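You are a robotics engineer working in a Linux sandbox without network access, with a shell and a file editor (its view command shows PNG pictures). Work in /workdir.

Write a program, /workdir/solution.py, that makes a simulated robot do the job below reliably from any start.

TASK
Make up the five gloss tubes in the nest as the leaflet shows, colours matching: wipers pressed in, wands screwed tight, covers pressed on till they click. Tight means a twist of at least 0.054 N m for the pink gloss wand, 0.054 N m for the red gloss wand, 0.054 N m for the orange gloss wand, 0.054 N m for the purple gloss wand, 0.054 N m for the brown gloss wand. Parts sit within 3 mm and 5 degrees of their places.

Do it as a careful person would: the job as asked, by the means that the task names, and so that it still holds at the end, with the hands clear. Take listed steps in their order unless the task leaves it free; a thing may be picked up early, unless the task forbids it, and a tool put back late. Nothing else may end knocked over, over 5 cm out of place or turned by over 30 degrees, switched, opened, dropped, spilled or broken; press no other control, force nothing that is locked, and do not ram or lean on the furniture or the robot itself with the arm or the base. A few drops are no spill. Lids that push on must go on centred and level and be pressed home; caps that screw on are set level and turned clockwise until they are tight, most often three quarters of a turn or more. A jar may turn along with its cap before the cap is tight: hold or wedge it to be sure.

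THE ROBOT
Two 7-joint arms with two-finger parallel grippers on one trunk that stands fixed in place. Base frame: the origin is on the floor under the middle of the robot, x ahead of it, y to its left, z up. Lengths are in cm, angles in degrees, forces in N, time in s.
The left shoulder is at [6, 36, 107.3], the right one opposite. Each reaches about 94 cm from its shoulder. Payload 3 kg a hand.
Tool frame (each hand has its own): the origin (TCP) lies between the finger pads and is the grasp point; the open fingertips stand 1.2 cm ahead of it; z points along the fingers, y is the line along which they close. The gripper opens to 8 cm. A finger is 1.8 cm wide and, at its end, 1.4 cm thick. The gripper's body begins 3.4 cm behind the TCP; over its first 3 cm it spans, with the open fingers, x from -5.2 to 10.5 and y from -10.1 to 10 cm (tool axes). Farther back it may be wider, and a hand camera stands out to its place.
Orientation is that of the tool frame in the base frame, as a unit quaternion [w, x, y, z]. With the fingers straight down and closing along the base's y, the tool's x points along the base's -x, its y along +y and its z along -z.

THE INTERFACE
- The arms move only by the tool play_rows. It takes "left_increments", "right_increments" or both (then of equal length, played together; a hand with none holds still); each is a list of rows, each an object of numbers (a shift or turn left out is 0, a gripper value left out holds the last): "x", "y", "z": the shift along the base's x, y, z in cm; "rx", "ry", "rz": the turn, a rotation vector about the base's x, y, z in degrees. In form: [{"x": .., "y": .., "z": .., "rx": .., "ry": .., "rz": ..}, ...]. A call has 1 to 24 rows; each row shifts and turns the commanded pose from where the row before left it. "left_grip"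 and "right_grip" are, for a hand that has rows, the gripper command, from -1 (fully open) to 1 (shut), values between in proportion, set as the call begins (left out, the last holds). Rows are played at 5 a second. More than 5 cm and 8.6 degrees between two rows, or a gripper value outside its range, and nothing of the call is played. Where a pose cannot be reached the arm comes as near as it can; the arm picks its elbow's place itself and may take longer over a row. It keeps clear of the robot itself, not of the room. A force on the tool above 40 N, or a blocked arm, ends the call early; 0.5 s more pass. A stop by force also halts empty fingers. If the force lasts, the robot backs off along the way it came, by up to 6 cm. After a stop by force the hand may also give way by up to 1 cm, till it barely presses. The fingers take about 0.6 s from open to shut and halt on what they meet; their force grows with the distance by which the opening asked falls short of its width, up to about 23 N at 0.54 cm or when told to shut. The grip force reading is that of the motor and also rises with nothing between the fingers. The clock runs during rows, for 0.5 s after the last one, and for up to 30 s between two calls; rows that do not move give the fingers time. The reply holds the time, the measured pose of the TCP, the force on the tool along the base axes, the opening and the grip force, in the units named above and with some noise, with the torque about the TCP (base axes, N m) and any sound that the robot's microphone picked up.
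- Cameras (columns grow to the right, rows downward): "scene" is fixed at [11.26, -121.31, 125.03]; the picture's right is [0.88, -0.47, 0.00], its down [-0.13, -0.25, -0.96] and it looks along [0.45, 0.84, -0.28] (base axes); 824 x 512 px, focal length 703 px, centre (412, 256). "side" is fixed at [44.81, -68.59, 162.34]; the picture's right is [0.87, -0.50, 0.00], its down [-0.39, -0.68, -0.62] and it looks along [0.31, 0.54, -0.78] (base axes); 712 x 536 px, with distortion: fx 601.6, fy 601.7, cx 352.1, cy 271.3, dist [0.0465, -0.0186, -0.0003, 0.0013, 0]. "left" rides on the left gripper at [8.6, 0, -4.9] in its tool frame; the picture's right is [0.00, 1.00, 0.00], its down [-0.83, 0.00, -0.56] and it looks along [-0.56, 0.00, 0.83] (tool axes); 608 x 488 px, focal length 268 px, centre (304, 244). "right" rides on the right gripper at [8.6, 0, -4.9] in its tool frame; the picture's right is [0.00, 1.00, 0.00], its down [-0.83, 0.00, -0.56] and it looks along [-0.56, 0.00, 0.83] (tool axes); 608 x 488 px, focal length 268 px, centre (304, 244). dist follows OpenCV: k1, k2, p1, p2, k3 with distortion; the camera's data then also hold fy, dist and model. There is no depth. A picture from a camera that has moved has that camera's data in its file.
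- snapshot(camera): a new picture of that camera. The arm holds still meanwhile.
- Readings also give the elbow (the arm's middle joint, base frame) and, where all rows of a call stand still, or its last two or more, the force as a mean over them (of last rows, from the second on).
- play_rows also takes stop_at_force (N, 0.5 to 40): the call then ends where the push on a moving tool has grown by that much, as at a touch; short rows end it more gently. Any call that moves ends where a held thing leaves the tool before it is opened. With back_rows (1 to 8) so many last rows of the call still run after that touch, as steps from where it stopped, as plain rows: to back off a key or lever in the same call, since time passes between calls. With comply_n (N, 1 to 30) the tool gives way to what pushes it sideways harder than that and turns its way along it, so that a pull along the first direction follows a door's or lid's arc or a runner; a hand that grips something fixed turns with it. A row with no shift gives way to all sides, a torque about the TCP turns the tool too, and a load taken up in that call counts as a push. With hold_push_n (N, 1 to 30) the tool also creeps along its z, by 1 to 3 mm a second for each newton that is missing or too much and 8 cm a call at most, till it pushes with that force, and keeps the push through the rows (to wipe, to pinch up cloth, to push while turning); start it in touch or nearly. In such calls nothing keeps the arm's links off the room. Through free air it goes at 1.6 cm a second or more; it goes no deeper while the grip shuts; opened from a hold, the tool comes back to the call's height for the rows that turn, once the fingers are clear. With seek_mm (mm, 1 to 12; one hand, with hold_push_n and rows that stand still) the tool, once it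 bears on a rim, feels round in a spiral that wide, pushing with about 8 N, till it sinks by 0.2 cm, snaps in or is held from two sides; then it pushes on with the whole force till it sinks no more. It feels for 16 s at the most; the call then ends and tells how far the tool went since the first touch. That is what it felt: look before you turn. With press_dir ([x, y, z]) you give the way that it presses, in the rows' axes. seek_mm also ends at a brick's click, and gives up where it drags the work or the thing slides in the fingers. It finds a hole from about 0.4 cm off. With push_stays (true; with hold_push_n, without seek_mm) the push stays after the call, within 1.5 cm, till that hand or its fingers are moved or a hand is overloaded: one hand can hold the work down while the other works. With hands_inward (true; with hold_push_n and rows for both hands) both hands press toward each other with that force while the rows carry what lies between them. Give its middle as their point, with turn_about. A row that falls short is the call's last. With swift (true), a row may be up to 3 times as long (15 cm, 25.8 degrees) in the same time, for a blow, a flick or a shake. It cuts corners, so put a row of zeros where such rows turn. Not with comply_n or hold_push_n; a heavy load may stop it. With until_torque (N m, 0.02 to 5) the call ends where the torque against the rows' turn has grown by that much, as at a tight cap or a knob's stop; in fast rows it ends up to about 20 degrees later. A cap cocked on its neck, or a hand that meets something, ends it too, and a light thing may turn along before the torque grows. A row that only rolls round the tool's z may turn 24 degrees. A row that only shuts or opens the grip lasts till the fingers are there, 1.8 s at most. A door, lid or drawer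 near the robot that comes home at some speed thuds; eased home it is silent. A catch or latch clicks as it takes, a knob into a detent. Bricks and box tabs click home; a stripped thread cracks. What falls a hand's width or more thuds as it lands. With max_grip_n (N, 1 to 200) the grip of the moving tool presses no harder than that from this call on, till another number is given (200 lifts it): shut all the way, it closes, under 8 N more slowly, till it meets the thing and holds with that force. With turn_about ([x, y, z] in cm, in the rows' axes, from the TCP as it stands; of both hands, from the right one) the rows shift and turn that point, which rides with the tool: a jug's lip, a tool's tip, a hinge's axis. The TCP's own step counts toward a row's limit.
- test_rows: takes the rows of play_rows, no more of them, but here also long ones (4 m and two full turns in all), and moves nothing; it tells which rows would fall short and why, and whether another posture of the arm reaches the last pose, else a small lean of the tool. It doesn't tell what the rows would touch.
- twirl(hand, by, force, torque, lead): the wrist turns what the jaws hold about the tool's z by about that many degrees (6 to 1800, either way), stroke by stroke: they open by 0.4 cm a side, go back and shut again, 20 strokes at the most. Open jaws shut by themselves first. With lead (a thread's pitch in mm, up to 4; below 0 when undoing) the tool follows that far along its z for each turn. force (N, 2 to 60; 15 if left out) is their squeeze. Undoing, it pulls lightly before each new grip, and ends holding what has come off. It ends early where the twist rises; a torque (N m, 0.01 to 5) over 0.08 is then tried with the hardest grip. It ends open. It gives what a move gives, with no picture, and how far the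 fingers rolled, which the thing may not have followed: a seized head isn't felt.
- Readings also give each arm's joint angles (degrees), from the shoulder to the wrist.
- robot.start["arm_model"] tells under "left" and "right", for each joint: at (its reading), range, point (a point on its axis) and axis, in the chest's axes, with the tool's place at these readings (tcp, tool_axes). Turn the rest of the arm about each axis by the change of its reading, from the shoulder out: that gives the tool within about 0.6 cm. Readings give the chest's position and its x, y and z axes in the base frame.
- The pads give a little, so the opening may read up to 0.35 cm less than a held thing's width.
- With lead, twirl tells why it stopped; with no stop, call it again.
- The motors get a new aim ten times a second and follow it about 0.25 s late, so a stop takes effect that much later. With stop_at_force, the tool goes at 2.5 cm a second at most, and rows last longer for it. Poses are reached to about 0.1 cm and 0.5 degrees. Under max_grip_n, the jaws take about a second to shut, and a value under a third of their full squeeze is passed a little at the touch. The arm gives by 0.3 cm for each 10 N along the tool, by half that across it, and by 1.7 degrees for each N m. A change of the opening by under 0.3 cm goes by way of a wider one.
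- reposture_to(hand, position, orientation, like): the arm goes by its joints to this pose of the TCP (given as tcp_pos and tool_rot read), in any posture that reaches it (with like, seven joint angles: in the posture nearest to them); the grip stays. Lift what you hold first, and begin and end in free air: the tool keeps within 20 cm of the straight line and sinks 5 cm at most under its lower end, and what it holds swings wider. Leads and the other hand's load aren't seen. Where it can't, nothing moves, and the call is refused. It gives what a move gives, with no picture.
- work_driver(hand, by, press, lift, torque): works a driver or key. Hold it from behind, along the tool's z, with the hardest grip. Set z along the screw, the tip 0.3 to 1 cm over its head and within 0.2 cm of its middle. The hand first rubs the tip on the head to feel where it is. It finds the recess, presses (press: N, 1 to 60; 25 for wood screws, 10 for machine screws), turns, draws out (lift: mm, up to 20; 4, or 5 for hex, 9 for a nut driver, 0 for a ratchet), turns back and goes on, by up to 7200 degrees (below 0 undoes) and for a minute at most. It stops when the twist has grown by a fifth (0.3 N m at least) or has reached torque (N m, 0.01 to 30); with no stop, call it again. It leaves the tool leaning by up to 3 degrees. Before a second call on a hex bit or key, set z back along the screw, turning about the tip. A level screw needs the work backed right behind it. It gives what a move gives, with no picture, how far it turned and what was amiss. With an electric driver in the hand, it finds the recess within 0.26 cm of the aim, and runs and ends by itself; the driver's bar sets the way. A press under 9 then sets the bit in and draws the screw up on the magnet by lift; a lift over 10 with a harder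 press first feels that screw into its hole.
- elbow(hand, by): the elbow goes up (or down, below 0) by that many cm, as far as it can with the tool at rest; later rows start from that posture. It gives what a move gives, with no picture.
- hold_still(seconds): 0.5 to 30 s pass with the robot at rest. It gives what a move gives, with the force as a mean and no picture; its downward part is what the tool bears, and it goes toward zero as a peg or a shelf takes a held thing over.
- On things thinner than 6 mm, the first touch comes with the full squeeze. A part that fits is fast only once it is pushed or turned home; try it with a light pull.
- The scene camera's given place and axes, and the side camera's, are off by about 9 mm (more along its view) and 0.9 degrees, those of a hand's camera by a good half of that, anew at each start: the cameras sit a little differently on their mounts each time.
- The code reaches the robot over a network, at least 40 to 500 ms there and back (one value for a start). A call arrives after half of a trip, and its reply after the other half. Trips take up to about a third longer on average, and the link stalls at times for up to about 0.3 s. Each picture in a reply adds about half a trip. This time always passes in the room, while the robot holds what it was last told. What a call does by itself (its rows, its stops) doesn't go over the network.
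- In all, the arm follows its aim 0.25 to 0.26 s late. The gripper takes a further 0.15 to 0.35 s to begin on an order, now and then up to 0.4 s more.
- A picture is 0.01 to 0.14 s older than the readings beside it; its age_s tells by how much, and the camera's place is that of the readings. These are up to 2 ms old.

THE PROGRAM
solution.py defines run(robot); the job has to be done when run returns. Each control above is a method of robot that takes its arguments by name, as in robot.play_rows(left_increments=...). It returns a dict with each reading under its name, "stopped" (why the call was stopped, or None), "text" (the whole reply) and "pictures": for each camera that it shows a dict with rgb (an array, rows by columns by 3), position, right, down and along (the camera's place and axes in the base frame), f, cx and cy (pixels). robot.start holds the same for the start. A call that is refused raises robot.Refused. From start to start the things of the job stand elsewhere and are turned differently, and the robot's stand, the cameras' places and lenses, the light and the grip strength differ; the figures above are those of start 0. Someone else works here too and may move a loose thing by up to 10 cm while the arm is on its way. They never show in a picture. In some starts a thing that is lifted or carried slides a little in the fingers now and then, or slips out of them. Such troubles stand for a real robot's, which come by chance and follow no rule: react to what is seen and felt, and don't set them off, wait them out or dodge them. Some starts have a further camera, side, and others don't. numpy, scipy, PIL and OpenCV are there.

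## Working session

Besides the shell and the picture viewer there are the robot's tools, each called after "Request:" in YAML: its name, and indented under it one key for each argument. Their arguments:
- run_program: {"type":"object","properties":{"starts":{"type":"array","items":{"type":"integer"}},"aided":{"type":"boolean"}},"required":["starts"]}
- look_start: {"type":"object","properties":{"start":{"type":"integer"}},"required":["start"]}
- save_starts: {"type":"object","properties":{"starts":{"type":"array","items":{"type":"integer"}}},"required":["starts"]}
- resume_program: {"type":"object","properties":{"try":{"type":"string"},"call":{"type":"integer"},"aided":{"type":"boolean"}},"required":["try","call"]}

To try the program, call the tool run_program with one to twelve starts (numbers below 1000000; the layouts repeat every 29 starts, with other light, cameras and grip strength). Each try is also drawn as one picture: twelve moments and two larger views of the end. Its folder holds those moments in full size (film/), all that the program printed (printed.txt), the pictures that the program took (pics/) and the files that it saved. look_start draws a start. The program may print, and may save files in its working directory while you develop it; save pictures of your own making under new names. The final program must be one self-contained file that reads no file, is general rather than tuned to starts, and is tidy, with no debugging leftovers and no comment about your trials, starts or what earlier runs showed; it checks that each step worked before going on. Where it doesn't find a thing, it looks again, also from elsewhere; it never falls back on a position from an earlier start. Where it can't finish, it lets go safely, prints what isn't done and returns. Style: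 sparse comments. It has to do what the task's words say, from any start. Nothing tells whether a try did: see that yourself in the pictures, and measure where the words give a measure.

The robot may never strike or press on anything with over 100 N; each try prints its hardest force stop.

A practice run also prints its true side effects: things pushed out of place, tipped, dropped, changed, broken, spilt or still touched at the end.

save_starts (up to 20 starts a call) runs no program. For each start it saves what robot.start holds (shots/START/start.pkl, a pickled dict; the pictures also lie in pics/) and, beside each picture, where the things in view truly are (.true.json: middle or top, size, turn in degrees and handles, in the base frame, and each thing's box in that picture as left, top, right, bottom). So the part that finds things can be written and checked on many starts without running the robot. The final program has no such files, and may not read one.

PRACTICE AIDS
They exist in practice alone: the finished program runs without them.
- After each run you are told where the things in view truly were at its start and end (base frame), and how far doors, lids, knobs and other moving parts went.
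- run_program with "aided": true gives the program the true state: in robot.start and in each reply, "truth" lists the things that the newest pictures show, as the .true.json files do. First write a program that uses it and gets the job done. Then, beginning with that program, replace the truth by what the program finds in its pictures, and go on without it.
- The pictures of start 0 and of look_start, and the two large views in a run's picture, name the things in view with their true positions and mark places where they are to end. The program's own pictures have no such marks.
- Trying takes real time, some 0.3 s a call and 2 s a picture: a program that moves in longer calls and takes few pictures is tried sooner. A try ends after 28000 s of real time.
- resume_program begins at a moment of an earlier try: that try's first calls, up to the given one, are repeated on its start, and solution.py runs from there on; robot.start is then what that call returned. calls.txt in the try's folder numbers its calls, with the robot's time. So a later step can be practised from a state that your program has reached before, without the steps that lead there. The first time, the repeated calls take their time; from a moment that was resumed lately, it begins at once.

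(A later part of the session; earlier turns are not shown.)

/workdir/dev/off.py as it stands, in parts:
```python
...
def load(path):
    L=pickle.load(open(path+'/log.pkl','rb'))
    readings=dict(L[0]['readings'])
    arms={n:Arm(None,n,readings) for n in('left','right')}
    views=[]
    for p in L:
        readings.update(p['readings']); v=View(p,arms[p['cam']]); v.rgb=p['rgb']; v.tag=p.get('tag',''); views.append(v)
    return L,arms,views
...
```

```bash
cd /workdir && cat src/50_plan.py src/60_cell.py; tail -60 solution.py; ls runs | tail -8
```

```text
# ---------------------------------------------------------------- choosing grasps

@dataclass
class Plan:
    cost: float
    arm: Arm
    held: Pose  # the part in the tool's frame
    source: Pose  # the part's poses, written with the tool's yaw
    target: Pose
    opening: float
    skew: float = 0.0  # the poses are turned by this much from the true ones

    @property
    def tools(self):
        return self.source.carrier(self.held), self.target.carrier(self.held)


def facings(kind, pose):
    """The same pose, written with each yaw at which the fingers can close on the part."""
    if not pose.plumb:
        return [pose, Pose(pose.pos, pose.yaw + 180, -pose.lean)]
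    return [Pose(pose.pos, pose.yaw + turn, pose.lean) for turn in range(0, 360, 90 if kind is TUBE else 15)]


def facing_like(kind, pose, yaw):
    return min(facings(kind, pose), key=lambda facing: abs(wrap(facing.yaw - yaw)))


def skewed(kind, pose, skew):
    """The pose as jaws at that angle take it: turned about its grip or, end to end, about its middle."""
    pivot = pose.out((kind.length / 2 if skew == 90 else kind.grip) * UP)
    return Pose(Pose(pivot, pose.yaw + skew, pose.lean).out(-kind.grip * UP), pose.yaw + skew, pose.lean)


def breadth(kind, skew):
    """The room that a lying part takes between jaws at that angle."""
    sine, cosine = math.sin(math.radians(abs(skew))), math.cos(math.radians(skew))
    return min((kind.width + 1.8 * sine) / cosine, kind.width * cosine + kind.length * sine)


def holds(kind, lean):
    """Ways to hold a part that leans so, with their costs: mid-pad, or near a corner to clear the ground."""
    grip = kind.length - kind.grip if abs(lean) > 150 and kind is not WAND else kind.grip
    for tool_lean in (0, 10, -10, 20, -20, 28, -28, 36, -36, 45, -45, 54):
        for across in (0.0, 0.4, -0.4):
            point = (across, 0, -max(kind.pad + 0.1, 0.65) if across else -kind.pad)
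            slant = wrap(lean - tool_lean)
            yield abs(across) * 2, Pose(Pose(point, 0, slant).out(-grip * UP), 0, slant)


def best_plan(arms, part, target, opening, around_source, around_target, ceiling):
    """The cheapest way to take the part to the target in one grasp, or None."""
    kind = part.kind

    def options(arm, poses, held):
        found = []
        for pose in poses:
            tool = pose.carrier(held)
            if abs(tool.lean) < (47 if kind is WIPER else 62) and not arm.is_barred(tool):
                strain = max(arm.strain(tool.at_height(z)) for z in np.linspace(tool.pos[2], ceiling + kind.length + 1, 3))
                found.append((abs(tool.lean) / 12 + (tool.lean / 45) ** 4 + strain, pose))
        return sorted((option for option in found if option[0] < math.inf), key=lambda option: option[0])

    def cheapest(found, held, obstacles):
        least, choice = math.inf, None
        for cost, pose in found:
            if cost < least:
                cost += crowding(pose.carrier(held), opening, obstacles)
                if cost < least:
                    least, choice = cost, pose
        return least, choice

    candidates = []
    sources, targets = facings(kind, part.pose), facings(kind, target)
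    for arm, lean in itertools.product(arms, {source.lean for source in sources}):
        for cost, held in holds(kind, lean):
            picks = options(arm, [source for source in sources if source.lean == lean], held)
            places = picks and options(arm, targets, held)
            if places:
                candidates.append((cost + picks[0][0] + places[0][0], cost, arm, held, picks, places))
    best = Plan(math.inf, None, None, None, None, opening)
    for bound, cost, arm, held, picks, places in sorted(candidates, key=lambda candidate: candidate[0]):
        if bound < best.cost and crowding(ORIGIN, opening, replace(part, pose=held).boxes()) < math.inf:
            pick_cost, source = cheapest(picks, held, around_source)
            place_cost, place = cheapest(places, held, around_target) if source else (math.inf, None)
            if cost + pick_cost + place_cost < best.cost:
                best = Plan(cost + pick_cost + place_cost, arm, held, source, place, opening)
    return best if best.arm else None


# ---------------------------------------------------------------- the work cell

SURVEY = [(-12, 14, 27, 0, 0), (-8, 36, 22, 0, 15), (2, 24, 19, 50, 0), (-2, 7, 15, 0, -15),
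          (-2, 8, 22, -90, 10), (0, 40, 22, -90, 0), (-3, 30, 20, -170, 0), (0, 8, 17, -180, 22)]
SEEN, FOUND = 0.35, 0.5  # least agreement with the pictures, at an expected place and at a new one


class Cell:
    """What is where, and how to get about without touching it."""

    def __init__(self, robot):
        readings = dict(robot.start)
        self.arms = [Arm(robot, name, readings) for name in ("left", "right")]
        self.parts = [Part(kind, "white" if kind is WIPER else colour)
                      for kind in KINDS for colour in COLOURS]
        self.board = None
        self.surveys = 0

    def place(self, slot, height):
        return Pose(self.board.out(POCKETS[slot]) + height * UP, self.board.yaw)

    def others(self, *apart):
        loads = [arm.load for arm in self.arms]
        return [part for part in self.parts if part.pose and part not in apart and part not in loads]

    def column(self, slot):
        return [part for part in self.parts if slot is not None and part.slot == slot]

    def blockers(self, *apart):
        return furniture(self.board) + [part.boxes()[0] for part in self.others(*apart)]

    def obstacles(self, *apart):
        fixed = furniture(self.board) + [Box(self.board, *shape) for shape in PRESS + PEGS]
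        return fixed + [box for part in self.others(*apart) for box in part.boxes()]

    def ground(self, point):
        tops = [box.pose.pos[2] + box.half[2] for box in supports(self.board)
                if (np.abs(box.pose.into(point)[:2]) < box.half[:2]).all()]
        return max([top for top in tops if top < point[2]], default=self.board.pos[2] + BENCH[1][2])

    @property
    def ceiling(self):
        """The height above which nothing stands."""
        tops = [part.pose.out(part.kind.length * UP)[2] for part in self.others()]
        return max(tops + [self.board.pos[2] + 8.2]) + 1.2

    def flying(self, arm, pose):
        """The pose, raised as far as needed for hand and load to pass over everything."""
        lowest = pose.out(hand_skin(3.0)[0])[:, 2].min()
        if arm.load:
            kind = arm.load.kind
            lowest = min(lowest, pose.carrying(arm.held).out(kind.corners)[:, 2].min() - kind.slide + 0.4)
        return pose.raised(max(0.0, self.ceiling - lowest))

    def route(self, arm, goal):
        """Up, across and down to the goal; by way of the board's middle where the straight way is barred."""
        start, obstacles = arm.pose, furniture(self.board) + [Box(self.board, *PRESS[1])]
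        middle = self.board.out((-3, 10 * arm.side, 16))
        ways = [[start, goal], [start, Pose(middle, start.yaw), Pose(middle, goal.yaw), goal]]
        if max(abs(start.lean), abs(goal.lean)) > 25 and len(arm.between(start, goal, 100)) > 9:
            ways.reverse()
        for way, extra in itertools.product(ways, (0, 3, 7)):
            poses = [pose for a, b in zip(way, way[1:]) for pose in [a] + arm.between(a, b, 6, 12)]
            height = extra + max(self.flying(arm, pose.at_height(0)).pos[2] for pose in poses)
            poses, corners = ([pose.at_height(max(height, pose.pos[2])) for pose in group] for group in (poses, way))
            if all(crowding(pose, 3.0, obstacles) < math.inf for pose in poses[1:]) and arm.can_follow(corners + [goal]):
                return corners + [goal]
        return None

    def park(self, arm):
        if np.linalg.norm(arm.pose.pos - arm.rest.pos) > 2:
            route = self.route(arm, arm.rest)
            arm.move(*route or [self.flying(arm, arm.pose).raised(8)])
            if np.abs(np.subtract(arm.readings[arm.name + "_joint angles"], arm.posture))[[2, 4]].max() > 45 or not route:
                arm.reposture()

    def make_room(self, arm):
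        for other in self.arms:
            if other is not arm:
                self.park(other)

    def fly(self, arm, goal, width=None):
        """Takes the arm to a pose in free air; tells whether there was a way."""
        self.make_room(arm)
        route = arm.strain(goal) + crowding(goal, 3.0, furniture(self.board)) < math.inf and self.route(arm, goal)
        if route:
            arm.move(*route, width=width)
        return bool(route)

    def hover(self, arm, tool, width=None):
        if not self.fly(arm, self.flying(arm, tool), width):
            raise Setback(f"the {arm.name} arm has no way there")

    def rise(self, arm):
        arm.move(self.flying(arm, arm.pose), step=1.5)

    def survey(self):
        """Pictures of the whole bench, each time from other places."""
        shift = Pose((0, 0, 0), 137 * self.surveys).out((4, 0, 0)) * (self.surveys > 0)
        self.surveys += 1
        views = []
        for arm in self.arms:
            for x, y, z, yaw, lean in SURVEY:
                if self.fly(arm, Pose(self.board.out((x, y * arm.side, z)) + shift, self.board.yaw + yaw * arm.side, lean), 3.0):
                    views.append(arm.look())
        return views

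    def find_board(self):
        views = [arm.look() for arm in self.arms]
        self.board = guess_board(views)
        for ahead in (45, 60):
            if self.board is None:
                for arm in self.arms:
                    arm.move(arm.pose.at_height(115), Pose((ahead, 22 * arm.side, 115), 0, 10))
                    views.append(arm.look())
                self.board = guess_board(views)
        if self.board is None:
            raise Setback("the board was not found")
        views = self.survey()
        self.board, misfit = calibrate(views, self.board, (3, 2, 1.2, 0.6, 0.25, 0.12, 0.08))
        if misfit > 0.4:
            raise Setback("the board could not be measured")
        balance_white(views, self.board)
        return views

    def missing(self, colour):
        return [part for part in self.parts if part.colour == colour and part.pose is None]

    def shown(self, part, views, least=SEEN):
        blockers = self.blockers(part)
        return agreement(part, best_views(views, part.middle, blockers, 5), blockers) > least

    def likely_places(self):
        """Wipers on their pins, and for each slot the next part, as if it had fallen into its place."""
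        for pin in self.board.out(WIPER_PINS):
            if all(np.linalg.norm(part.pose.pos - pin) > 1 for part in self.others()):
                yield Part(WIPER, "white", Pose(pin))
        for slot, colour in enumerate(COLOURS):
            column = self.column(slot)
            if len(column) < len(KINDS) and all(part.fast for part in column):
                kind = KINDS[len(column)]
                yield Part(kind, "white" if kind is WIPER else colour, self.place(slot, kind.seat), slot)

    def identify(self, views):
        """Gives a place to each part that has none, where the pictures show it."""
        for likely in list(self.likely_places()):
            part = next((part for part in self.missing(likely.colour) if part.kind is likely.kind), None)
            if part and self.shown(likely, views, (SEEN + FOUND) / 2):
                part.pose, part.slot = likely.pose, likely.slot
        for colour in filter(self.missing, [*COLOURS, "white"]):
            missing, known = self.missing(colour), [box for part in self.others() for box in part.boxes(0.2)]
            lumps = white_specks(views, self.board, known) if colour == "white" else coloured_lumps(views, colour, self.board, known)
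            fits = {part.kind: [explain(part, lump, views, self.blockers(), self.ground) for lump in lumps]
                    for part in {part.kind: part for part in missing}.values()}
            scores = np.reshape([score for part in missing for score, _ in fits[part.kind]], (len(missing), len(lumps)))
            for row, column in zip(*linear_sum_assignment(-scores)):
                if scores[row, column] > FOUND:
                    missing[row].pose = fits[missing[row].kind][column][1].pose

    def search(self):
        """Looks the bench over again, for lost parts and for moved ones."""
        for _ in range(2):
            views = self.survey()
            for part in self.others():
                if not part.fast and not self.shown(part, views):
                    part.pose = part.slot = None
            self.identify(views)
            if all(part.pose for part in self.parts):
                break

    def look_over(self, arm, tool, point, width=None, all_round=False):
        """Pictures from above the point, or all round it, and from above the tool's pose, where the arm stays."""
        hover = self.flying(arm, tool)
        shifts = Pose((0, 0, 0), hover.yaw).out([(7, 0, 0), (-5, 0, 0), (3, 7, 0), (3, -7, 0), (0, 7, 0), (0, -7, 0), (0, 0, 6)])
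        stands = sorted((hover.shifted(shift) for shift in shifts),
                        key=lambda pose: np.linalg.norm((pose.out(CAMERA) - point)[:2]))
        views = []
        for stand in stands:
            fresh = all(np.linalg.norm(stand.pos - view.tool.pos) > 4 for view in views)
            if fresh and len(views) < (4 if all_round else 1) and self.fly(arm, stand, width):
                views.append(arm.look())
        self.hover(arm, tool, width)
        return views + [arm.look()]
                    self.fasten(self.column(slot)[-1])
                except Setback as setback:
                    print(f"{list(COLOURS)[slot]} {kind.name}: {setback}")
                    self.clear_hands()
                    self.search()

    def inspect(self):
        views = self.survey()
        for part in self.others():
            if part.fast and part.kind in (TUBE, COVER):
                part.fast = self.shown(part, views)

    def work(self):
        self.identify(self.find_board())
        if not all(part.pose for part in self.parts):
            self.search()
        for kind in KINDS:
            self.fit_all(kind)
        self.inspect()

    def finish(self):
        for arm in self.arms if self.board else ():
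            with suppress(Setback):
                if arm.load:
                    arm.feel(arm.pose.at_height(self.board.pos[2]), 3, 0.3)
                    self.let_go(arm)
                self.park(arm)
        undone = [f"{colour} {kind.name}" for slot, colour in enumerate(COLOURS) for kind in KINDS
                  if not any(part.fast and part.kind is kind for part in self.column(slot))]
        print(f"Not done: {', '.join(undone)}." if undone else "All five tubes are made up.")


def run(robot):
    job = Job(robot)
    try:
        job.work()
    except Setback as setback:
        print(f"Stopped: {setback}")
    job.finish()

np.set_printoptions(precision=2, suppress=True)
def mini(robot, name):
    r = dict(robot.start); r.setdefault('arm_model', {n: {'point': [p]} for n, p in [('left', [6.0, 36.0, 0.0]), ('right', [6.0, -36.0, 0.0])]})
    return Arm(robot, name, r)
def st(a, tag=''):
    R = a.readings; W = [t for t in R.get('truth') or [] if t['name'] in ('wiper', 'pink gloss tube') and np.linalg.norm((a.pose.pos - t['centre'])[:2]) < 3]
    print(tag, a.pose.pos, a.pose.axes.T @ R[a.name + '_force'], a.opening, [(t['centre'], t['tilt']) for t in W], a.heard); a.heard = ''
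def run(robot):
    name = min(('left', 'right'), key=lambda n: robot.start[n + '_tcp_pos'][2])
    a = mini(robot, name); p = a.pose; p = Pose(np.r_[np.round(p.pos[:2] * 2) / 2 + .02, 78.93], p.yaw); rng = np.random.default_rng(1); out = []
    for n in range(120):
        q = Pose(p.pos, p.yaw + rng.uniform(-22, 22))
        a.move(q.raised(.2), q); e = a.pose.into(p.pos)
        a.jaws(0, 7); o = a.opening; a.jaws(None, 200)
        w = min([t for t in a.readings.get('truth') or [] if t['name'] == 'wiper'], key=lambda t: np.linalg.norm(p.pos - t['centre']))
        out.append([a.pose.yaw, w['yaw'], w['tilt'], *e, o, a.opening])
        if a.opening < 1.1: break
        a.jaws(2.2)
        if np.linalg.norm(a.readings[name + '_force']) > 4: print('force', a.readings[name + '_force']); break
    out = np.array(out); np.save('o.npy', out); print(len(out), out[-1], np.percentile(out[:, 6:], [0, 10, 50, 90], axis=0).T)
021_start63
021_start72
022_start3
022_start37
023_start37
024_start37
025_start37
026_start37
```

```bash
cd /workdir && cat dev/tail.py dev/force_tail.py dev/mini.py dev/ed.py; cat dev/ev.py dev/scat.py
```

```text
# ======== development wrappers
import pickle as _pk, time as _time, traceback as _tb
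np.set_printoptions(precision=2, suppress=True, linewidth=200)
_LOG, _EV, _N, _CTX, _TRUTH, _OUT = [], [], [0], [''], {}, open('trace.txt', 'w')
def _say(*a):
    print(*a, file=_OUT); _OUT.flush()
_call = Arm.call
def _c(self, control, **k):
    _N[0] += 1
    r = _call(self, control, **k)
    _loads = [str(a.load) for a in _JOB[0].arms]
    for t in r.get('truth') or []:
        n = t['name'].replace(' gloss', '')
        if n != 'wiper':
            o = _TRUTH.get(n); _TRUTH[n] = t
            if o and n not in _loads and (np.abs(np.subtract(o['centre'], t['centre'])).max() > .25 or abs(o['tilt'] - t['tilt']) > 4):
                _say(f"!MOVED #{_N[0]} {n} {o['centre']} {o['tilt']} -> {t['centre']} {t['tilt']}")
    W = [t for t in r.get('truth') or [] if t['name'] == 'wiper']
    if W:
        t = min(W, key=lambda t: np.linalg.norm(self.pose.pos - t['centre']))
        _TRUTH.pop('white wiper', None)
        if self.load and np.linalg.norm(self.pose.pos - t['centre']) < 2.3: _TRUTH['white wiper'] = t
    if control == 'snapshot':
        p = dict(r['pictures'][k['camera']]); p['rgb'] = cv2.imencode('.png', p['rgb'])[1]
        j = _JOB[0]
        _LOG.append(dict(p, cam=k['camera'], tag=_CTX[0], n=_N[0], mount=self.mount.copy(), white=self.white.copy(),
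                         board=j.board and (j.board.pos, j.board.yaw),
                         held=self.load and (str(self.load), self.held.pos, self.held.lean),
                         parts=[(str(q), q.pose and (q.pose.pos, q.pose.yaw, q.pose.lean), q.slot) for q in j.parts],
                         readings={a: b for a, b in self.readings.items() if a not in ('pictures', 'text')}))
        _say(f'   #{_N[0]} pic {len(_LOG) - 1}')
    elif control == 'hold_still':
        _say(f'   #{_N[0]} still', self.readings[self.name + '_torque'])
    elif control == 'test_rows':
        if 'short' in r['text']: _say(f'   #{_N[0]} test', r['text'][:200])
    else:
        h = self.name; R = self.readings
        extra = [l for l in r['text'].split('\n') if not l.startswith(('left_', 'right_', 'chest', 'time')) and 'joints allow' not in l]
        opts = {a: b for a, b in k.items() if 'incr' not in a and a != 'hand'}
        inh = ''
        if self.load and str(self.load) in _TRUTH:
            t = _TRUTH[str(self.load)]; inh = f"inhand {self.pose.into(t['centre']) - self.held.out(UP * self.load.kind.length / 2)} tilt {t['tilt']}"
        _say(f"   #{_N[0]} t{R['time']} {h[0]} {control[:5]} {len(k.get(h + '_increments', []))} {list(opts.values())} {self.pose.pos} {self.pose.yaw:.1f} {self.pose.lean:.1f} F{R[h + '_force']} T{R[h + '_torque'][2]} o{self.opening}", *extra, inh)
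    return r
Arm.call = _c
_JOB = [None]
def _wrap(cls, name):
    f = getattr(cls, name)
    def g(self, *a, **k):
        _JOB[0] = self
        old = _CTX[0]; _CTX[0] = name + ' ' + ' '.join(str(x) for x in a if isinstance(x, (Part, int)))
        d = ''
        for x in a:
            if isinstance(x, Plan):
                s, t = x.source.carrier(x.held), x.target.carrier(x.held)
                d = f'{x.arm.name} skew {x.skew} cost {x.cost:.1f} from {s.pos} {s.yaw:.0f} {s.lean:.0f} to {t.pos} {t.yaw:.0f} {t.lean:.0f}'
        if name not in ('measure', 'choose', 'fasten'): _say(f'>{_CTX[0]} {d}')
        before = a[0].pose if name == 'measure' else None
        lost = [p for p in self.parts if not p.pose]
        try:
            r = f(self, *a, **k)
        except Setback as e:
            _say(f'!{_CTX[0]}: {e}'); raise
        finally:
            _CTX[0] = old
        if name == 'measure' and r:
            p = a[0]; t = _TRUTH.get(str(p))
            _say(f'=measure {p} {r} agree {agreement(p, a[1], self.blockers(p, *a[2:])):.2f} at {p.pose.pos} {p.pose.yaw:.1f} {p.pose.lean:.1f} moved {p.pose.pos - before.pos} {p.pose.yaw - before.yaw:.1f}', f"err {p.pose.out(UP * p.kind.length / 2) - t['centre']}" if t else '')
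        if name in ('press', 'screw', 'sight'): _say(f'={name} {np.round(np.float64(r), 2)}')
        if name == 'identify':
            for p in lost: _say('=', p, p.pose and f'{self.board.into(p.pose.pos)} {p.pose.yaw:.0f} {p.pose.lean:.0f}')
        return r
    setattr(cls, name, g)
for _n in 'work find_board survey identify search pick insert put_down press screw measure plan_stopover put_back inspect choose fasten'.split():
    if hasattr(Job, _n): _wrap(Job, _n)
_pih = pose_in_hand
def pose_in_hand(part, held, views):
    r = _pih(part, held, views)
    if r is not held: _say(f'!SLID {part} {held.into(r.pos)} {r.lean - held.lean:.1f}')
    return r
_run = run
def run(robot):
    try:
        _run(robot)
    except Exception:
        _tb.print_exc(file=_OUT); print(_tb.format_exc()[-200:])
    print('fast', ''.join(str(sum(p.fast for p in _JOB[0].column(s))) for s in range(5)), 'cpu', round(_time.process_time()))
    _OUT.flush(); _pk.dump(_LOG, open('log.pkl', 'wb'))
_RNG, _TODO, _DROP = [None], [], [False]
_ins = Job.insert
def _insert(self, part, slot, plan):
    key = next((t for t in _TODO if t[1:] == (part.kind.name, slot)), None)
    if key:
        _TODO.remove(key); _say(f'!FORCED {key}')
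        if key[0] == 'drop': _DROP[0] = True
        else:
            a, k, rng = plan.arm, part.kind, _RNG[0]; l = a.held.lean + rng.normal() * 6
            a.held = Pose(Pose(a.held.out(k.grip * UP) + a.pose.axes[2] * rng.uniform(.3, 1), 0, l).out(-k.grip * UP), 0, l)
    return _ins(self, part, slot, plan)
Job.insert = _insert
_play = Arm.play
def _p(self, rows, width=None, **o):
    if _DROP[0] and self.load and len(rows) > 4:
        _DROP[0] = False; k = int(_RNG[0].integers(0, len(rows) - 3))
        if k: _play(self, rows[:k])
        self.load.pose, self.load = None, None
        _play(self, rows[k:k + 4] + STILL, 3.5)
        raise Setback('dropped on purpose')
    return _play(self, rows, width, **o)
Arm.play = _p
_run2 = run
def run(robot):
    rng = _RNG[0] = np.random.default_rng(int(abs(robot.start['left_tcp_pos'][0]) * 100))
    _TODO.extend(('drop', 'wiper', int(s)) for s in rng.choice(5, 2, replace=False))
    for k in ('tube', 'wand', 'cover'):
        a, b = rng.choice(5, 2, replace=False)
        _TODO.append(('slide', k, int(b)))
        if rng.random() < .7: _TODO.append(('drop', k, int(a)))
    _run2(robot)

np.set_printoptions(precision=2, suppress=True)
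def mini(robot, name):
    r = dict(robot.start); r.setdefault('arm_model', {n: {'point': [p]} for n, p in [('left', [6.0, 36.0, 0.0]), ('right', [6.0, -36.0, 0.0])]})
    return Arm(robot, name, r)
def st(a, tag=''):
    R = a.readings; W = [t for t in R.get('truth') or [] if t['name'] in ('wiper', 'pink gloss tube') and np.linalg.norm((a.pose.pos - t['centre'])[:2]) < 3]
    print(tag, a.pose.pos, a.pose.axes.T @ R[a.name + '_force'], a.opening, [(t['centre'], t['tilt']) for t in W], a.heard); a.heard = ''
def sub(f,a,b):
    f='/workdir/src/'+[x for x in __import__('os').listdir('/workdir/src') if f in x][0]
    s=open(f).read(); assert s.count(a)==1,(f,a,s.count(a)); open(f,'w').write(s.replace(a,b))
def span(f,a,b,new):
    f='/workdir/src/'+[x for x in __import__('os').listdir('/workdir/src') if f in x][0]
    s=open(f).read(); assert s.count(a)==1,(f,a,s.count(a)); i=s.index(a); j=s.index(b,i+1) if b else len(s); open(f,'w').write(s[:i]+new+s[j:])
import sys,re,glob,numpy as np
# events: setbacks, true moves, jumps of the in-hand truth, tries per insertion
for d in sorted(glob.glob(f'/workdir/runs/{sys.argv[1]}*')):
    print('==',d.split('/')[-1]); ctx='';prev=None;tries=[]
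    for l in open(d+'/trace.txt'):
        l=l.rstrip()
        if not l: continue
        if l[0]=='>':
            ctx=l[1:26]
            if l.startswith('>pick'): prev=None
        if l[0]=='!' and not (ctx.startswith(('screw','press')) and 'MOVED' in l and ' '.join(ctx.split()[1:3]) in l): print('  ',l[:170])
        m=re.search(r'#(\d+) .*inhand \[(.*?)\] tilt (\d+)',l)
        if m:
            v=np.array(m[2].split(),float)
            if np.abs(v-(0 if prev is None else prev)).max()>.19: print('   inhand',m[1],ctx,prev,v,'tilt',m[3],'TOUCH' if 'stopped' in l else '')
            prev=v
        if l.startswith('=measure') and 'err' in l:
            e=np.array(re.search(r'err \[(.*?)\]',l)[1].split(),float)
            if np.abs(e).max()>.13: print('  ',re.sub(' +',' ',l)[:170])
        if 'heard' in l and 'heard: snap' not in l: print('   SOUND',ctx,l[:12],l[l.index('heard'):][:60])
import sys,re,glob,numpy as np,collections
np.set_printoptions(precision=3,suppress=True,linewidth=200)
for d in sorted(glob.glob(f'/workdir/runs/{sys.argv[1]}*')):
    E={'l':[],'r':[]}; T=collections.defaultdict(str)
    for sec in re.split(r'\n(?=>)',open(d+'/trace.txt').read()):
        h=sec.split()
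        if h[0]=='>insert': T[h[2]]+=str(min(9,1+len(re.findall(r'stopped in row.*\n.*play_ \d+ \[\] ',sec))))
        if h[0]=='>pick' and '=measure' in sec:
            P=re.findall(r' ([lr]) play_ \d+ \[5?\] \[(.*?)\]',sec.split('=measure')[1])
            if len(P)==5: X=np.array([p[1].split() for p in P],float)[:,:2]; E[P[0][0]].append(X.var(0,ddof=1))
    print(d[14:],*[(a,np.sqrt(np.mean(e,0))) for a,e in E.items()],*T.values())
```

Request:
resume_program:
  try: "022_start37"
  call: 233
  aided: true

```text
start 37: the program ran to its end; ended at 517 s after 71 calls; force stops 0; side effects: gloss wiper red is still touched; picture: runs/027_start37/film.png
truly, at the start (base frame, cm): pink gloss tube middle [54.5, -1.3, 79.6], turned -60.0 degrees; red gloss tube middle [72.6, -23.5, 79.6], turned 96.0 degrees; orange gloss tube middle [53.0, 17.4, 79.6], turned 168.0 degrees; purple gloss tube middle [50.0, -8.3, 79.6], turned -95.0 degrees; brown gloss tube middle [64.0, 23.1, 78.7], turned -176.0 degrees; wiper middle [50.5, 13.5, 77.7], turned 90.0 degrees; pink gloss wand middle [65.5, -37.5, 80.2], turned 90.0 degrees; pink cover middle [46.9, -26.7, 77.6], turned -45.0 degrees; wiper middle [55.5, 13.5, 77.7], turned 90.0 degrees; red gloss wand middle [50.5, -37.5, 80.2], turned 90.0 degrees; red cover middle [55.1, -55.4, 76.7], turned 1.0 degrees; wiper middle [60.5, 13.5, 77.7], turned 90.0 degrees; orange gloss wand middle [70.5, -37.5, 80.2], turned 90.0 degrees; orange cover middle [41.6, -32.7, 76.7], turned -148.0 degrees; wiper middle [65.5, 13.5, 77.7], turned 90.0 degrees; purple gloss wand middle [55.5, -37.5, 80.2], turned 90.0 degrees
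truly, at the end (base frame, cm): pink gloss tube middle [62.5, -6.0, 80.4], turned -90.0 degrees; red gloss tube middle [62.5, -11.0, 80.4], turned 180.0 degrees; orange gloss tube middle [62.5, -16.0, 80.4], turned 180.0 degrees; purple gloss tube middle [62.5, -21.0, 80.4], turned -90.0 degrees; brown gloss tube middle [62.6, -25.9, 80.4], turned 90.0 degrees; wiper middle [50.5, 13.5, 77.7], turned 90.0 degrees; pink gloss wand middle [65.5, -37.5, 80.2], turned 90.0 degrees; pink cover middle [46.9, -26.7, 77.6], turned -45.0 degrees; wiper middle [55.5, 13.5, 77.7], turned 109.0 degrees; red gloss wand middle [50.5, -37.5, 80.2], turned 90.0 degrees; red cover middle [55.1, -55.4, 76.7], turned 1.0 degrees; wiper middle [60.5, 13.5, 77.7], turned 90.0 degrees; orange gloss wand middle [70.5, -37.5, 80.2], turned 90.0 degrees; orange cover middle [41.6, -32.7, 76.7], turned -148.0 degrees; wiper middle [65.5, 13.5, 77.7], turned 90.0 degrees; purple gloss wand middle [55.5, -37.5, 80.2], turned 90.0 degrees
18 [ 85.7  109.     1.     0.03  -0.03  -0.02   1.18   1.09] [[1.17 1.18 1.24 1.27]
 [1.09 1.12 1.15 1.21]]
```

```bash
cd /workdir && python -c "
import numpy as np; np.set_printoptions(precision=2,suppress=True,linewidth=200)
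o=np.load('runs/027_start37/o.npy'); print(np.c_[o,(o[:,0]-o[:,1])])"
```

```text
[[ 90.4   88.     1.    -0.06   0.1    0.07   1.27   1.22   2.4 ]
 [109.79  88.     1.     0.03   0.02  -0.03   1.18   1.15  21.79]
 [ 74.4   89.     1.     0.02   0.02   0.02   1.25   1.15 -14.6 ]
 [109.7   88.     0.     0.05   0.03  -0.01   1.17   1.14  21.7 ]
 [ 81.81  88.     1.     0.01   0.07   0.05   1.27   1.15  -6.19]
 [ 86.6   88.     0.    -0.02   0.02  -0.03   1.27   1.21  -1.4 ]
 [104.54  86.     1.    -0.04  -0.02   0.1    1.19   1.13  18.54]
 [ 86.27  85.     0.    -0.02   0.01   0.1    1.24   1.16   1.27]
 [ 92.27  87.     1.     0.01  -0.12  -0.04   1.28   1.18   5.27]
 [ 69.38 113.     1.     0.01  -0.03  -0.04   1.24   1.21 -43.62]
 [101.28 114.     1.     0.04  -0.08  -0.03   1.21   1.18 -12.72]
 [ 91.94 115.     0.     0.01   0.07  -0.06   1.18   1.11 -23.06]
 [ 82.71 115.     0.    -0.     0.03  -0.01   1.24   1.13 -32.29]
 [102.82 115.     0.     0.01   0.03  -0.04   1.26   1.16 -12.18]
 [ 81.4  113.     1.    -0.02  -0.    -0.01   1.2    1.16 -31.6 ]
 [ 88.06 112.     0.     0.07  -0.08  -0.04   1.17   1.13 -23.94]
 [ 73.9  111.     1.     0.01   0.01  -0.     1.29   1.17 -37.1 ]
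 [ 85.7  109.     1.     0.03  -0.03  -0.02   1.18   1.09 -23.3 ]]
```

```bash
cd /workdir && cat src/30_board.py src/40_find.py
```

```text
# ---------------------------------------------------------------- finding the board

def guess_board(views):
    """Matches the dark board's outline on the light bench in a top-down mosaic."""
    cell = 0.5
    xs, ys = np.arange(5, 125, cell), np.arange(-85, 85, cell)
    ground = np.stack(np.broadcast_arrays(xs[:, None], ys[None, :], BOARD_HEIGHT_GUESS), -1)
    mosaic, count = np.zeros(ground.shape[:2], np.float32), np.zeros(ground.shape[:2], np.float32)
    for view in views:
        grey = (view.light.mean(2) ** (1 / 2.2) * 255).astype(np.uint8)
        bright = cv2.threshold(grey, 0, 2, cv2.THRESH_OTSU)[1].astype(np.float32) - 1
        seen = view.shows(ground)
        mosaic += view.sample(view.project(ground), bright) * seen
        count += seen
    mosaic /= np.maximum(count, 1)
    ticks = np.arange(-42, 42.1, cell)
    patch = np.stack(np.broadcast_arrays(ticks[:, None], ticks[None, :], 0.0), -1)
    best_score, best = 0.45, None
    for yaw in range(-44, 45, 2):
        outside = (np.abs(Pose((0, 0, 0), yaw).into(patch)[..., :2]) - BOARD[1][:2]).max(-1)
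        stencil = (np.sign(outside) * (np.abs(outside) < 3.2)).astype(np.float32)
        _, score, _, (j, i) = cv2.minMaxLoc(cv2.matchTemplate(mosaic, stencil / np.abs(stencil).sum(), cv2.TM_CCORR))
        if score > best_score:
            best_score, best = score, Pose((xs[i] + 42, ys[j] + 42, BOARD_HEIGHT_GUESS), yaw)
    return best


def board_edges():
    """Rows of: point, outward direction, sign of the step in brightness, whether it is a raised rim."""
    rows = []
    shapes = [(BOARD, 1.5, 1, True), (NEST, 0.8, -1, True)]
    shapes += [(label, 0.6, -1, False) for label in BOARD_LABELS]
    shapes += [(label, 0.6, 1, False) for label in NEST_LABELS]
    for (low, high), spacing, sign, rim in shapes:
        for axis, end in itertools.product((0, 1), (-1, 1)):
            if (low, high) in NEST_LABELS and (axis, end) == (0, -1):
                continue
            for along in np.arange(low[1 - axis] + 0.4, high[1 - axis] - 0.39, spacing):
                point, outward = np.array(high, float), np.zeros(3)
                point[axis], point[1 - axis], outward[axis] = (high if end > 0 else low)[axis], along, end
                rows.append(np.r_[point - (0.04 + 0.05 * rim) * UP, outward, sign, rim])
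    return np.array(rows)


def measure_board_edges(view, board, edges, reach_cm):
    points, outward = board.out(edges[:, :3]), edges[:, 3:6] @ board.axes.T
    away = (unit(points - view.eye) * outward).sum(1)
    distance = np.linalg.norm(points - view.eye, axis=1)
    usable = view.shows(points, [Box(board, *NEST), Box(board, *WAND_RACK)], 8) & (distance < 50)
    usable &= (edges[:, 7] == 0) | (away > 0.0)
    if reach_cm > 0.3:
        usable &= edges[:, 7] == 1
    if usable.sum() < 5:
        return np.zeros((0, 3)), np.zeros((0, 2)), np.zeros((0, 2))
    edges, points, outward = edges[usable], points[usable], outward[usable]
    pixels = view.project(points)
    along = unit(view.project(points + 0.01 * np.cross(UP, outward)) - pixels)
    across = view.project(points + 0.01 * outward) - pixels
    normals = unit(across - along * (across * along).sum(1, keepdims=True))
    reach = np.maximum(reach_cm * view.focal / distance[usable], 1.5)
    offsets, colours = view.profiles(pixels, normals, math.ceil(reach.max()))
    grey = colours[..., 1]
    found, strength, index = peaks(offsets, slope(grey) * edges[:, 6:7], np.abs(offsets) <= reach[:, None])
    clear = strength > 0.12 * grey[np.arange(len(grey)), index]
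    return edges[clear, :3], (pixels + found[:, None] * normals)[clear], normals[clear]


def calibrate(views, board, reaches):
    """Fits the board's pose and the cameras' mounts to the board's edges; gives the pose and the misfit."""
    arms = list(dict.fromkeys(view.arm for view in views))
    edges = board_edges()

    def apply(values):
        for k, arm in enumerate(arms):
            arm.mount = values[4 + 6 * k:10 + 6 * k].copy()
        for view in views:
            view.set_mount(view.arm.mount)
        return Pose(values[:3], values[3])

    def misfit(values, measured):
        pose = apply(values)
        errors = [((view.project(pose.out(points)) - pixels) * normals).sum(1)
                  for view, (points, pixels, normals) in zip(views, measured)]
        return np.concatenate(errors + [0.5 * values[4:]])

    for reach in reaches:
        measured = [measure_board_edges(view, board, edges, reach) for view in views]
        start = np.concatenate([board.pos, [board.yaw]] + [arm.mount for arm in arms])
        fit = least_squares(misfit, start, args=(measured,), loss="cauchy", f_scale=2.5 * reach, max_nfev=12)
        board = apply(fit.x)
    return board, float(np.median(np.abs(fit.fun)))


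# ---------------------------------------------------------------- finding the parts

def balance_white(views, board):
    spots = board.out([(x, y, 0.01) for x in (-12, -8, 9, 13) for y in range(-34, 35, 2)])
    for arm in {view.arm for view in views}:
        colours = [view.sample(view.project(spots))[view.shows(spots)] for view in views if view.arm is arm]
        arm.white = np.median(np.concatenate(colours), 0) / BOARD_TINT


def outline(view, kind, pose, blockers):
    """The visible outline: points in the part's frame, their pixels and outward normals."""
    hulls, pieces = [], []
    for solid in kind.solids:
        pixels = view.project(pose.out(solid))
        order = cv2.convexHull(pixels.astype(np.float32), returnPoints=False)[:, 0]
        sides = np.roll(pixels[order], -1, 0) - pixels[order]
        hulls.append((solid[order], pixels[order], sides, unit(sides[:, ::-1] * (1, -1))))
    for corners, pixels, sides, normals in hulls:
        run = np.r_[0, np.cumsum(np.linalg.norm(sides, axis=1))]
        spacing = max(2.0, run[-1] / 120)
        share, index = np.modf(np.interp(np.arange(spacing / 2, run[-1], spacing), run, np.arange(len(run))))
        share, index = share[:, None], index.astype(int)
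        piece = np.c_[corners[index] * (1 - share) + np.roll(corners, -1, 0)[index] * share,
                      pixels[index] + sides[index] * share, normals[index]]
        for _, others, _, facing in hulls:
            if others is not pixels:
                piece = piece[(((piece[:, 3:5] + piece[:, 5:])[:, None] - others) * facing).sum(2).max(1) > 0]
        pieces.append(piece)
    rows = np.concatenate(pieces)
    points = pose.out(rows[:, :3])
    rows = rows[view.shows(points + 0.3 * unit(view.eye - points), blockers)]
    return rows[:, :3], rows[:, 3:5], rows[:, 5:]


def best_views(views, point, blockers, count=8):
    around = point + 0.9 * np.r_[np.eye(3), -np.eye(3)]
    views = [view for view in views if view.shows(around, blockers).sum() >= 3]
    return sorted(views, key=lambda view: np.linalg.norm(view.eye - point))[:count]


def agreement(part, views, blockers, slack=0.15):
    """The share of the outline that shows as an edge, with the part's colour on its inside only."""
    steps = [np.zeros(4)]
    for view in views:
        _, pixels, normals = outline(view, part.kind, part.pose, blockers)
        if len(pixels):
            reach = normals * max(1.5, slack * view.focal / np.linalg.norm(view.eye - part.middle))
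            inner, outer = view.sample(pixels - reach), view.sample(pixels + reach)
            edge = ramp(np.linalg.norm(inner - outer, axis=1) / np.linalg.norm(inner + outer + 0.01, axis=1), 0.07, 0.2)
            inner, outer = (view.sample(pixels + side * reach, view.silhouette(part)) for side in (-1, 1))
            if part.kind is WIPER:
                steps.append(np.tanh(np.maximum(inner - outer, 0)))
            else:
                steps.append(np.maximum(inner, edge * min(0.7, 3 * inner.mean())) - outer)
    return float(np.concatenate(steps).mean())


def bore_contrast(wiper, views, blockers):
    """From -1 to 1: how far the wiper's ends show as light rings around a dark hole."""
    ends, steps = ((0, -1, (0.2, 0.38)), (WIPER.length, 1, (0.3, 0.54))), [np.zeros(4)]
    for view, (height, facing, radii) in itertools.product(views, ends):
        hole, ring = (wiper.pose.out(cylinder(radius, height, height)) for radius in radii)
        seen = view.shows(ring, blockers) & (facing * unit(view.eye - ring) @ wiper.pose.axes[:, 2] > 0.45)
        dark, light = (view.sample(view.project(circle), view.whiteness) for circle in (hole, ring))
        steps.append(np.tanh(6 * (light - dark))[seen])
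    return float(np.concatenate(steps).mean())


def likeness(part, views, blockers):
    """The agreement of a loose part, with what else speaks for its way up."""
    extra = 0.4 * bore_contrast(part, views, blockers) if part.kind is WIPER else 0.04 * (part.pose.lean == 0)
    return agreement(part, views, blockers) + extra


def right_shade(part, views):
    """Orange and brown have nearly one hue and differ in strength."""
    points = np.concatenate([part.middle + (part.pose.out(part.kind.solids[0]) - part.middle) * k for k in (0.2, 0.5, 0.8)])
    chroma = np.percentile([view.hsv_at(points)[1:].prod(0) for view in views], 75)
    return {"orange": chroma > 0.58, "brown": chroma < 0.68}.get(part.colour, True)


def measure_outline(view, part, blockers, reach_cm):
    points, pixels, normals = outline(view, part.kind, part.pose, blockers)
    if not len(points):
        return points, pixels, normals
    reach = math.ceil(max(1.5, reach_cm * view.focal / np.linalg.norm(view.eye - part.middle)))
    offsets, colours = view.profiles(pixels, normals, reach)
    mask = view.profiles(pixels, normals, reach, view.silhouette(part))[1]
    step = np.clip(np.roll(mask, 8, 1) - np.roll(mask, -8, 1), 0, 1)
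    strength = np.linalg.norm(slope(colours), axis=2)
    found, height, index = peaks(offsets, strength, step ** 2 / (1 + (offsets / reach) ** 2))
    rows = np.arange(len(step))
    clear = (height > 0.08 * np.linalg.norm(colours[rows, index], axis=1)) & (step[rows, index] > 0.4)
    return points[clear], (pixels + found[:, None] * normals)[clear], normals[clear]


def measure_rims(view, part, blockers, reach_cm):
    points = np.concatenate([cylinder(radius, part.kind.length, 0)[:24] for radius in part.kind.rims])
    places = part.pose.out(points)
    points = points[view.shows(places, blockers) & (unit(view.eye - places) @ part.pose.axes[:, 2] > 0.4)]
    if not len(points):
        return points, points[:, :2], points[:, :2]
    pixels = view.project(part.pose.out(points))
    normals = unit(view.project(part.pose.out(points + 0.01 * np.cross(UP, points))) - pixels)[:, ::-1] * (1, -1)
    reach = math.ceil(max(1.0, reach_cm * view.focal / np.linalg.norm(view.eye - part.middle)))
    offsets, colours = view.profiles(pixels, normals, reach)
    found, height, index = peaks(offsets, np.linalg.norm(slope(colours), axis=2), 1 / (1 + 4 * (offsets / reach) ** 2))
    clear = height > 0.1 * np.linalg.norm(colours[np.arange(len(colours)), index], axis=1)
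    return points[clear], (pixels + found[:, None] * normals)[clear], normals[clear]


def fit_part(part, views, blockers, freedom, reaches):
    """The part, moved onto its outlines; freedom's rows are likely changes of x, y, z, yaw and lean."""
    start, amounts = np.r_[part.middle, part.pose.yaw, part.pose.lean], np.zeros(len(freedom))

    def moved(amounts):
        values = start + amounts @ freedom
        return part.centred(values[:3], *values[3:])

    def misfit(amounts, measured):
        pose = moved(amounts).pose
        return np.concatenate([((view.project(pose.out(points)) - pixels) * normals).sum(1)
                               for view, points, pixels, normals in measured] + [[0.0]])

    for reach in reaches:
        measures = (measure_outline, measure_rims) if reach < 0.15 else (measure_outline,)
        measured = [(view, *measure(view, moved(amounts), blockers, reach)) for view in views for measure in measures]
        for _ in range(4):
            errors = misfit(amounts, measured)
            slopes = np.array([misfit(amounts + 0.01 * row, measured) - errors for row in np.eye(len(freedom))]) / 0.01
            weighted = slopes / (1 + (errors / (0.4 + 4 * reach)) ** 2)
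            amounts = amounts - np.linalg.solve(weighted @ slopes.T + 4 * np.eye(len(freedom)), weighted @ errors + 4 * amounts)
    return moved(amounts)


def freedom_of(part):
    if part.pose.plumb:
        return np.diag([1.0, 1.0, 0.02, 20.0 * (part.kind is TUBE), 0.0])[:4]
    return np.diag([1.0, 1.0, 0.03, 20.0, 1.0] if part.kind is WIPER else [1.0, 1.0, 0.5, 20.0, 10.0])


def pose_in_hand(part, held, views):
    """Where the part now is in the fingers; the given pose, unless it has clearly slid."""
    down, grip = -views[-1].tool.axes[2], part.kind.grip * UP
    views, expected = [view.from_hand() for view in views], replace(part, pose=held)

    def slid(by, turn):
        return replace(part, pose=Pose(Pose(held.out(grip) + by, 0, held.lean + turn).out(-grip), 0, held.lean + turn))

    across = (0.04 + 0.3 * abs(down[0])) * np.cross(down, (0, 1, 0))
    freedom = np.array([np.r_[slid(by, turn).middle - expected.middle, 0, turn]
                        for by, turn in ((0.5 * down, 0), (across, 0), ((0, 0.05, 0), 0), (0, 4))])
    guesses = [slid(by * down, turn) for by in np.arange(-0.3, part.kind.slide, 0.3) for turn in (0, -6, 6, -14, 14, -25, 25)]
    guesses.sort(key=lambda guess: -agreement(guess, views, (), 0.15))
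    fits = [fit_part(guess, views, (), freedom, (0.2, 0.15, 0.08, 0.05)) for guess in [expected] + guesses[:2]]
    best = max(fits, key=lambda fit: agreement(fit, views, (), 0.06))
    clearly = agreement(best, views, (), 0.12) > agreement(expected, views, (), 0.12) + 0.12
    return best.pose if clearly and np.linalg.norm(best.pose.pos - held.pos) > 0.3 else held


def band_end_down(part, views, blockers):
    """The cover, turned end for end if its gold band is at the other end."""
    ring = cylinder(part.kind.width / 2, 0.27, part.kind.length - 0.27)
    points, facing = part.pose.out(ring), unit(ring * (1, 1, 0)) @ part.pose.axes.T
    leads = [np.zeros(2)]
    for view in views:
        seen = view.shows(points, blockers) & ((unit(view.eye - points) * facing).sum(1) > 0.35)
        golden = np.clip(wrap(view.hsv_at(points)[0] - COLOURS[part.colour][0]), 0, 20).reshape(2, -1)
        leads.append((golden[0] - golden[1])[seen.reshape(2, -1).all(0)])
    if np.concatenate(leads).mean() > (-4 if part.pose.lean == 0 else 0):
        return part
    return replace(part, pose=Pose(part.pose.out(part.kind.length * UP), part.pose.yaw + 180, 180 - part.pose.lean))


def coloured_lumps(views, colour, board, known):
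    """Lumps of space that have the colour in nearly every view, without the known boxes."""
    cell, blockers = 0.5, furniture(board)
    grid = np.stack(np.meshgrid(*(np.arange(a, b, cell) for a, b in zip(*SEARCH)), indexing="ij"), -1)
    points = board.out(grid.reshape(len(grid), -1, 3)).astype(np.float32)
    hits = sum(cv2.remap(view.mask(colour), view.project(points).astype(np.float32), None, cv2.INTER_NEAREST) for view in views)
    index = np.flatnonzero(hits > 1.9)
    points = points.reshape(-1, 3)[index]
    yes, votes = np.zeros(len(points)), np.zeros(len(points))
    for view in views:
        seen = np.flatnonzero(view.shows(points, blockers))
        columns, rows = np.round(view.project(points[seen])).astype(int).T
        mine = view.mask(colour)[rows, columns]
        others = np.max([view.mask(other)[rows, columns] for other in COLOURS if other != colour], 0)
        yes[seen] += mine
        votes[seen] += mine + (1 - mine) * (1 - 0.8 * others)
    solid = (yes > 1.9) & (yes > 0.66 * votes)
    for box in blockers + known:
        solid[solid] = box.distance(points[solid]) > 0.3
    volume = np.zeros(grid.shape[:3], bool)
    volume.flat[index[solid]] = True
    labels, count = ndimage.label(volume)
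    lumps = [points[labels.flat[index] == k + 1] for k in range(count)]
    return sorted((lump for lump in lumps if len(lump) * cell ** 3 > 1.5), key=len, reverse=True)[:8]


def white_specks(views, board, known):
    """Small bright spots just above the ground, without the known boxes; each as a lump of one point."""
    grid = np.stack(np.meshgrid(*(np.arange(a, b, 0.2) for a, b in np.transpose(SEARCH)[:2]), 0.0, indexing="ij"), -1)[:, :, 0]
    for low, high in SUPPORTS:
        grid[((grid > low) & (grid < high))[..., :2].all(-1), 2] = high[2] + 1.0
    points, total, count = board.out(grid), 0.0, 1.0
    for view in views:
        _, saturation, value = cv2.split(view.sample(view.project(points), view.hsv))
        bright = ramp(ndimage.white_tophat(np.log(value), 9), 0.05, 0.4) * ramp(saturation, 0.4, 0.25)
        seen = view.shows(points, furniture(board)) & (np.linalg.norm(points - view.eye, axis=-1) < 45)
        total, count = total + seen * ndimage.gaussian_filter(bright, 1.8), count + seen
    spots = np.minimum(*(ndimage.white_tophat(total / count, bar) for bar in ((1, 11), (11, 1))))
    tops = (spots == ndimage.maximum_filter(spots, 7)) & (spots > 0.12)
    found = points[tops][np.argsort(-spots[tops])]
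    return [point[None] for point in found if all(box.distance(point) > 0.3 for box in known)][:8]


def poses_for(kind, lump, ground):
    """The ways a part of this kind could stand, lie or lean in the lump."""
    middle = lump.mean(0)
    turns = [(yaw, lean) for lean in kind.leans for yaw in (range(0, 360, 20) if 0 < lean < 180 else (0,))]
    if kind is TUBE:
        axis = np.linalg.eigh(np.cov(lump.T))[1][:, 2]
        turns += [(30, 0), (60, 0)]
        turns += [(math.degrees(math.atan2(y, x)), math.degrees(math.acos(z))) for x, y, z in (axis, -axis) if abs(z) < 0.98]
    body = np.concatenate(kind.solids if kind is WIPER else kind.solids[:1])
    poses = []
    for yaw, lean in turns:
        pose = Pose(Pose(middle, yaw, lean).out(-body.mean(0)), yaw, lean)
        sunk = ground(middle) - pose.out(body)[:, 2].min()
        poses.append(pose.raised(sunk) if abs(sunk) < 1.2 else pose)
    return poses


def explain(part, lump, views, blockers, ground):
    """The part's best fit to the lump, and how well it agrees with the pictures."""
    views = best_views(views, lump.mean(0), blockers)
    if not views:
        return 0.0, part
    guesses = [replace(part, pose=pose) for pose in poses_for(part.kind, lump, ground)]
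    slack = min(0.45, part.kind.length / 6)
    guesses.sort(key=lambda guess: -agreement(guess, views[:4], blockers, slack))
    best_by_lean = [next(guess for guess in guesses if guess.pose.lean == lean) for lean in part.kind.leans]
    fits = [fit_part(guess, views, blockers, freedom_of(guess), (max(0.3, 1.6 * slack), 0.8 * slack, 0.15, 0.08))
            for guess in dict.fromkeys(guesses[:3] + best_by_lean)]
    score, best = max(((likeness(fit, views, blockers), fit) for fit in fits), key=lambda pair: pair[0])
    if not right_shade(best, views) or any(box.distance(best.middle) < 0.3 for box in blockers):
        return 0.0, best
    return score, band_end_down(best, views, blockers) if part.kind is COVER else best
```

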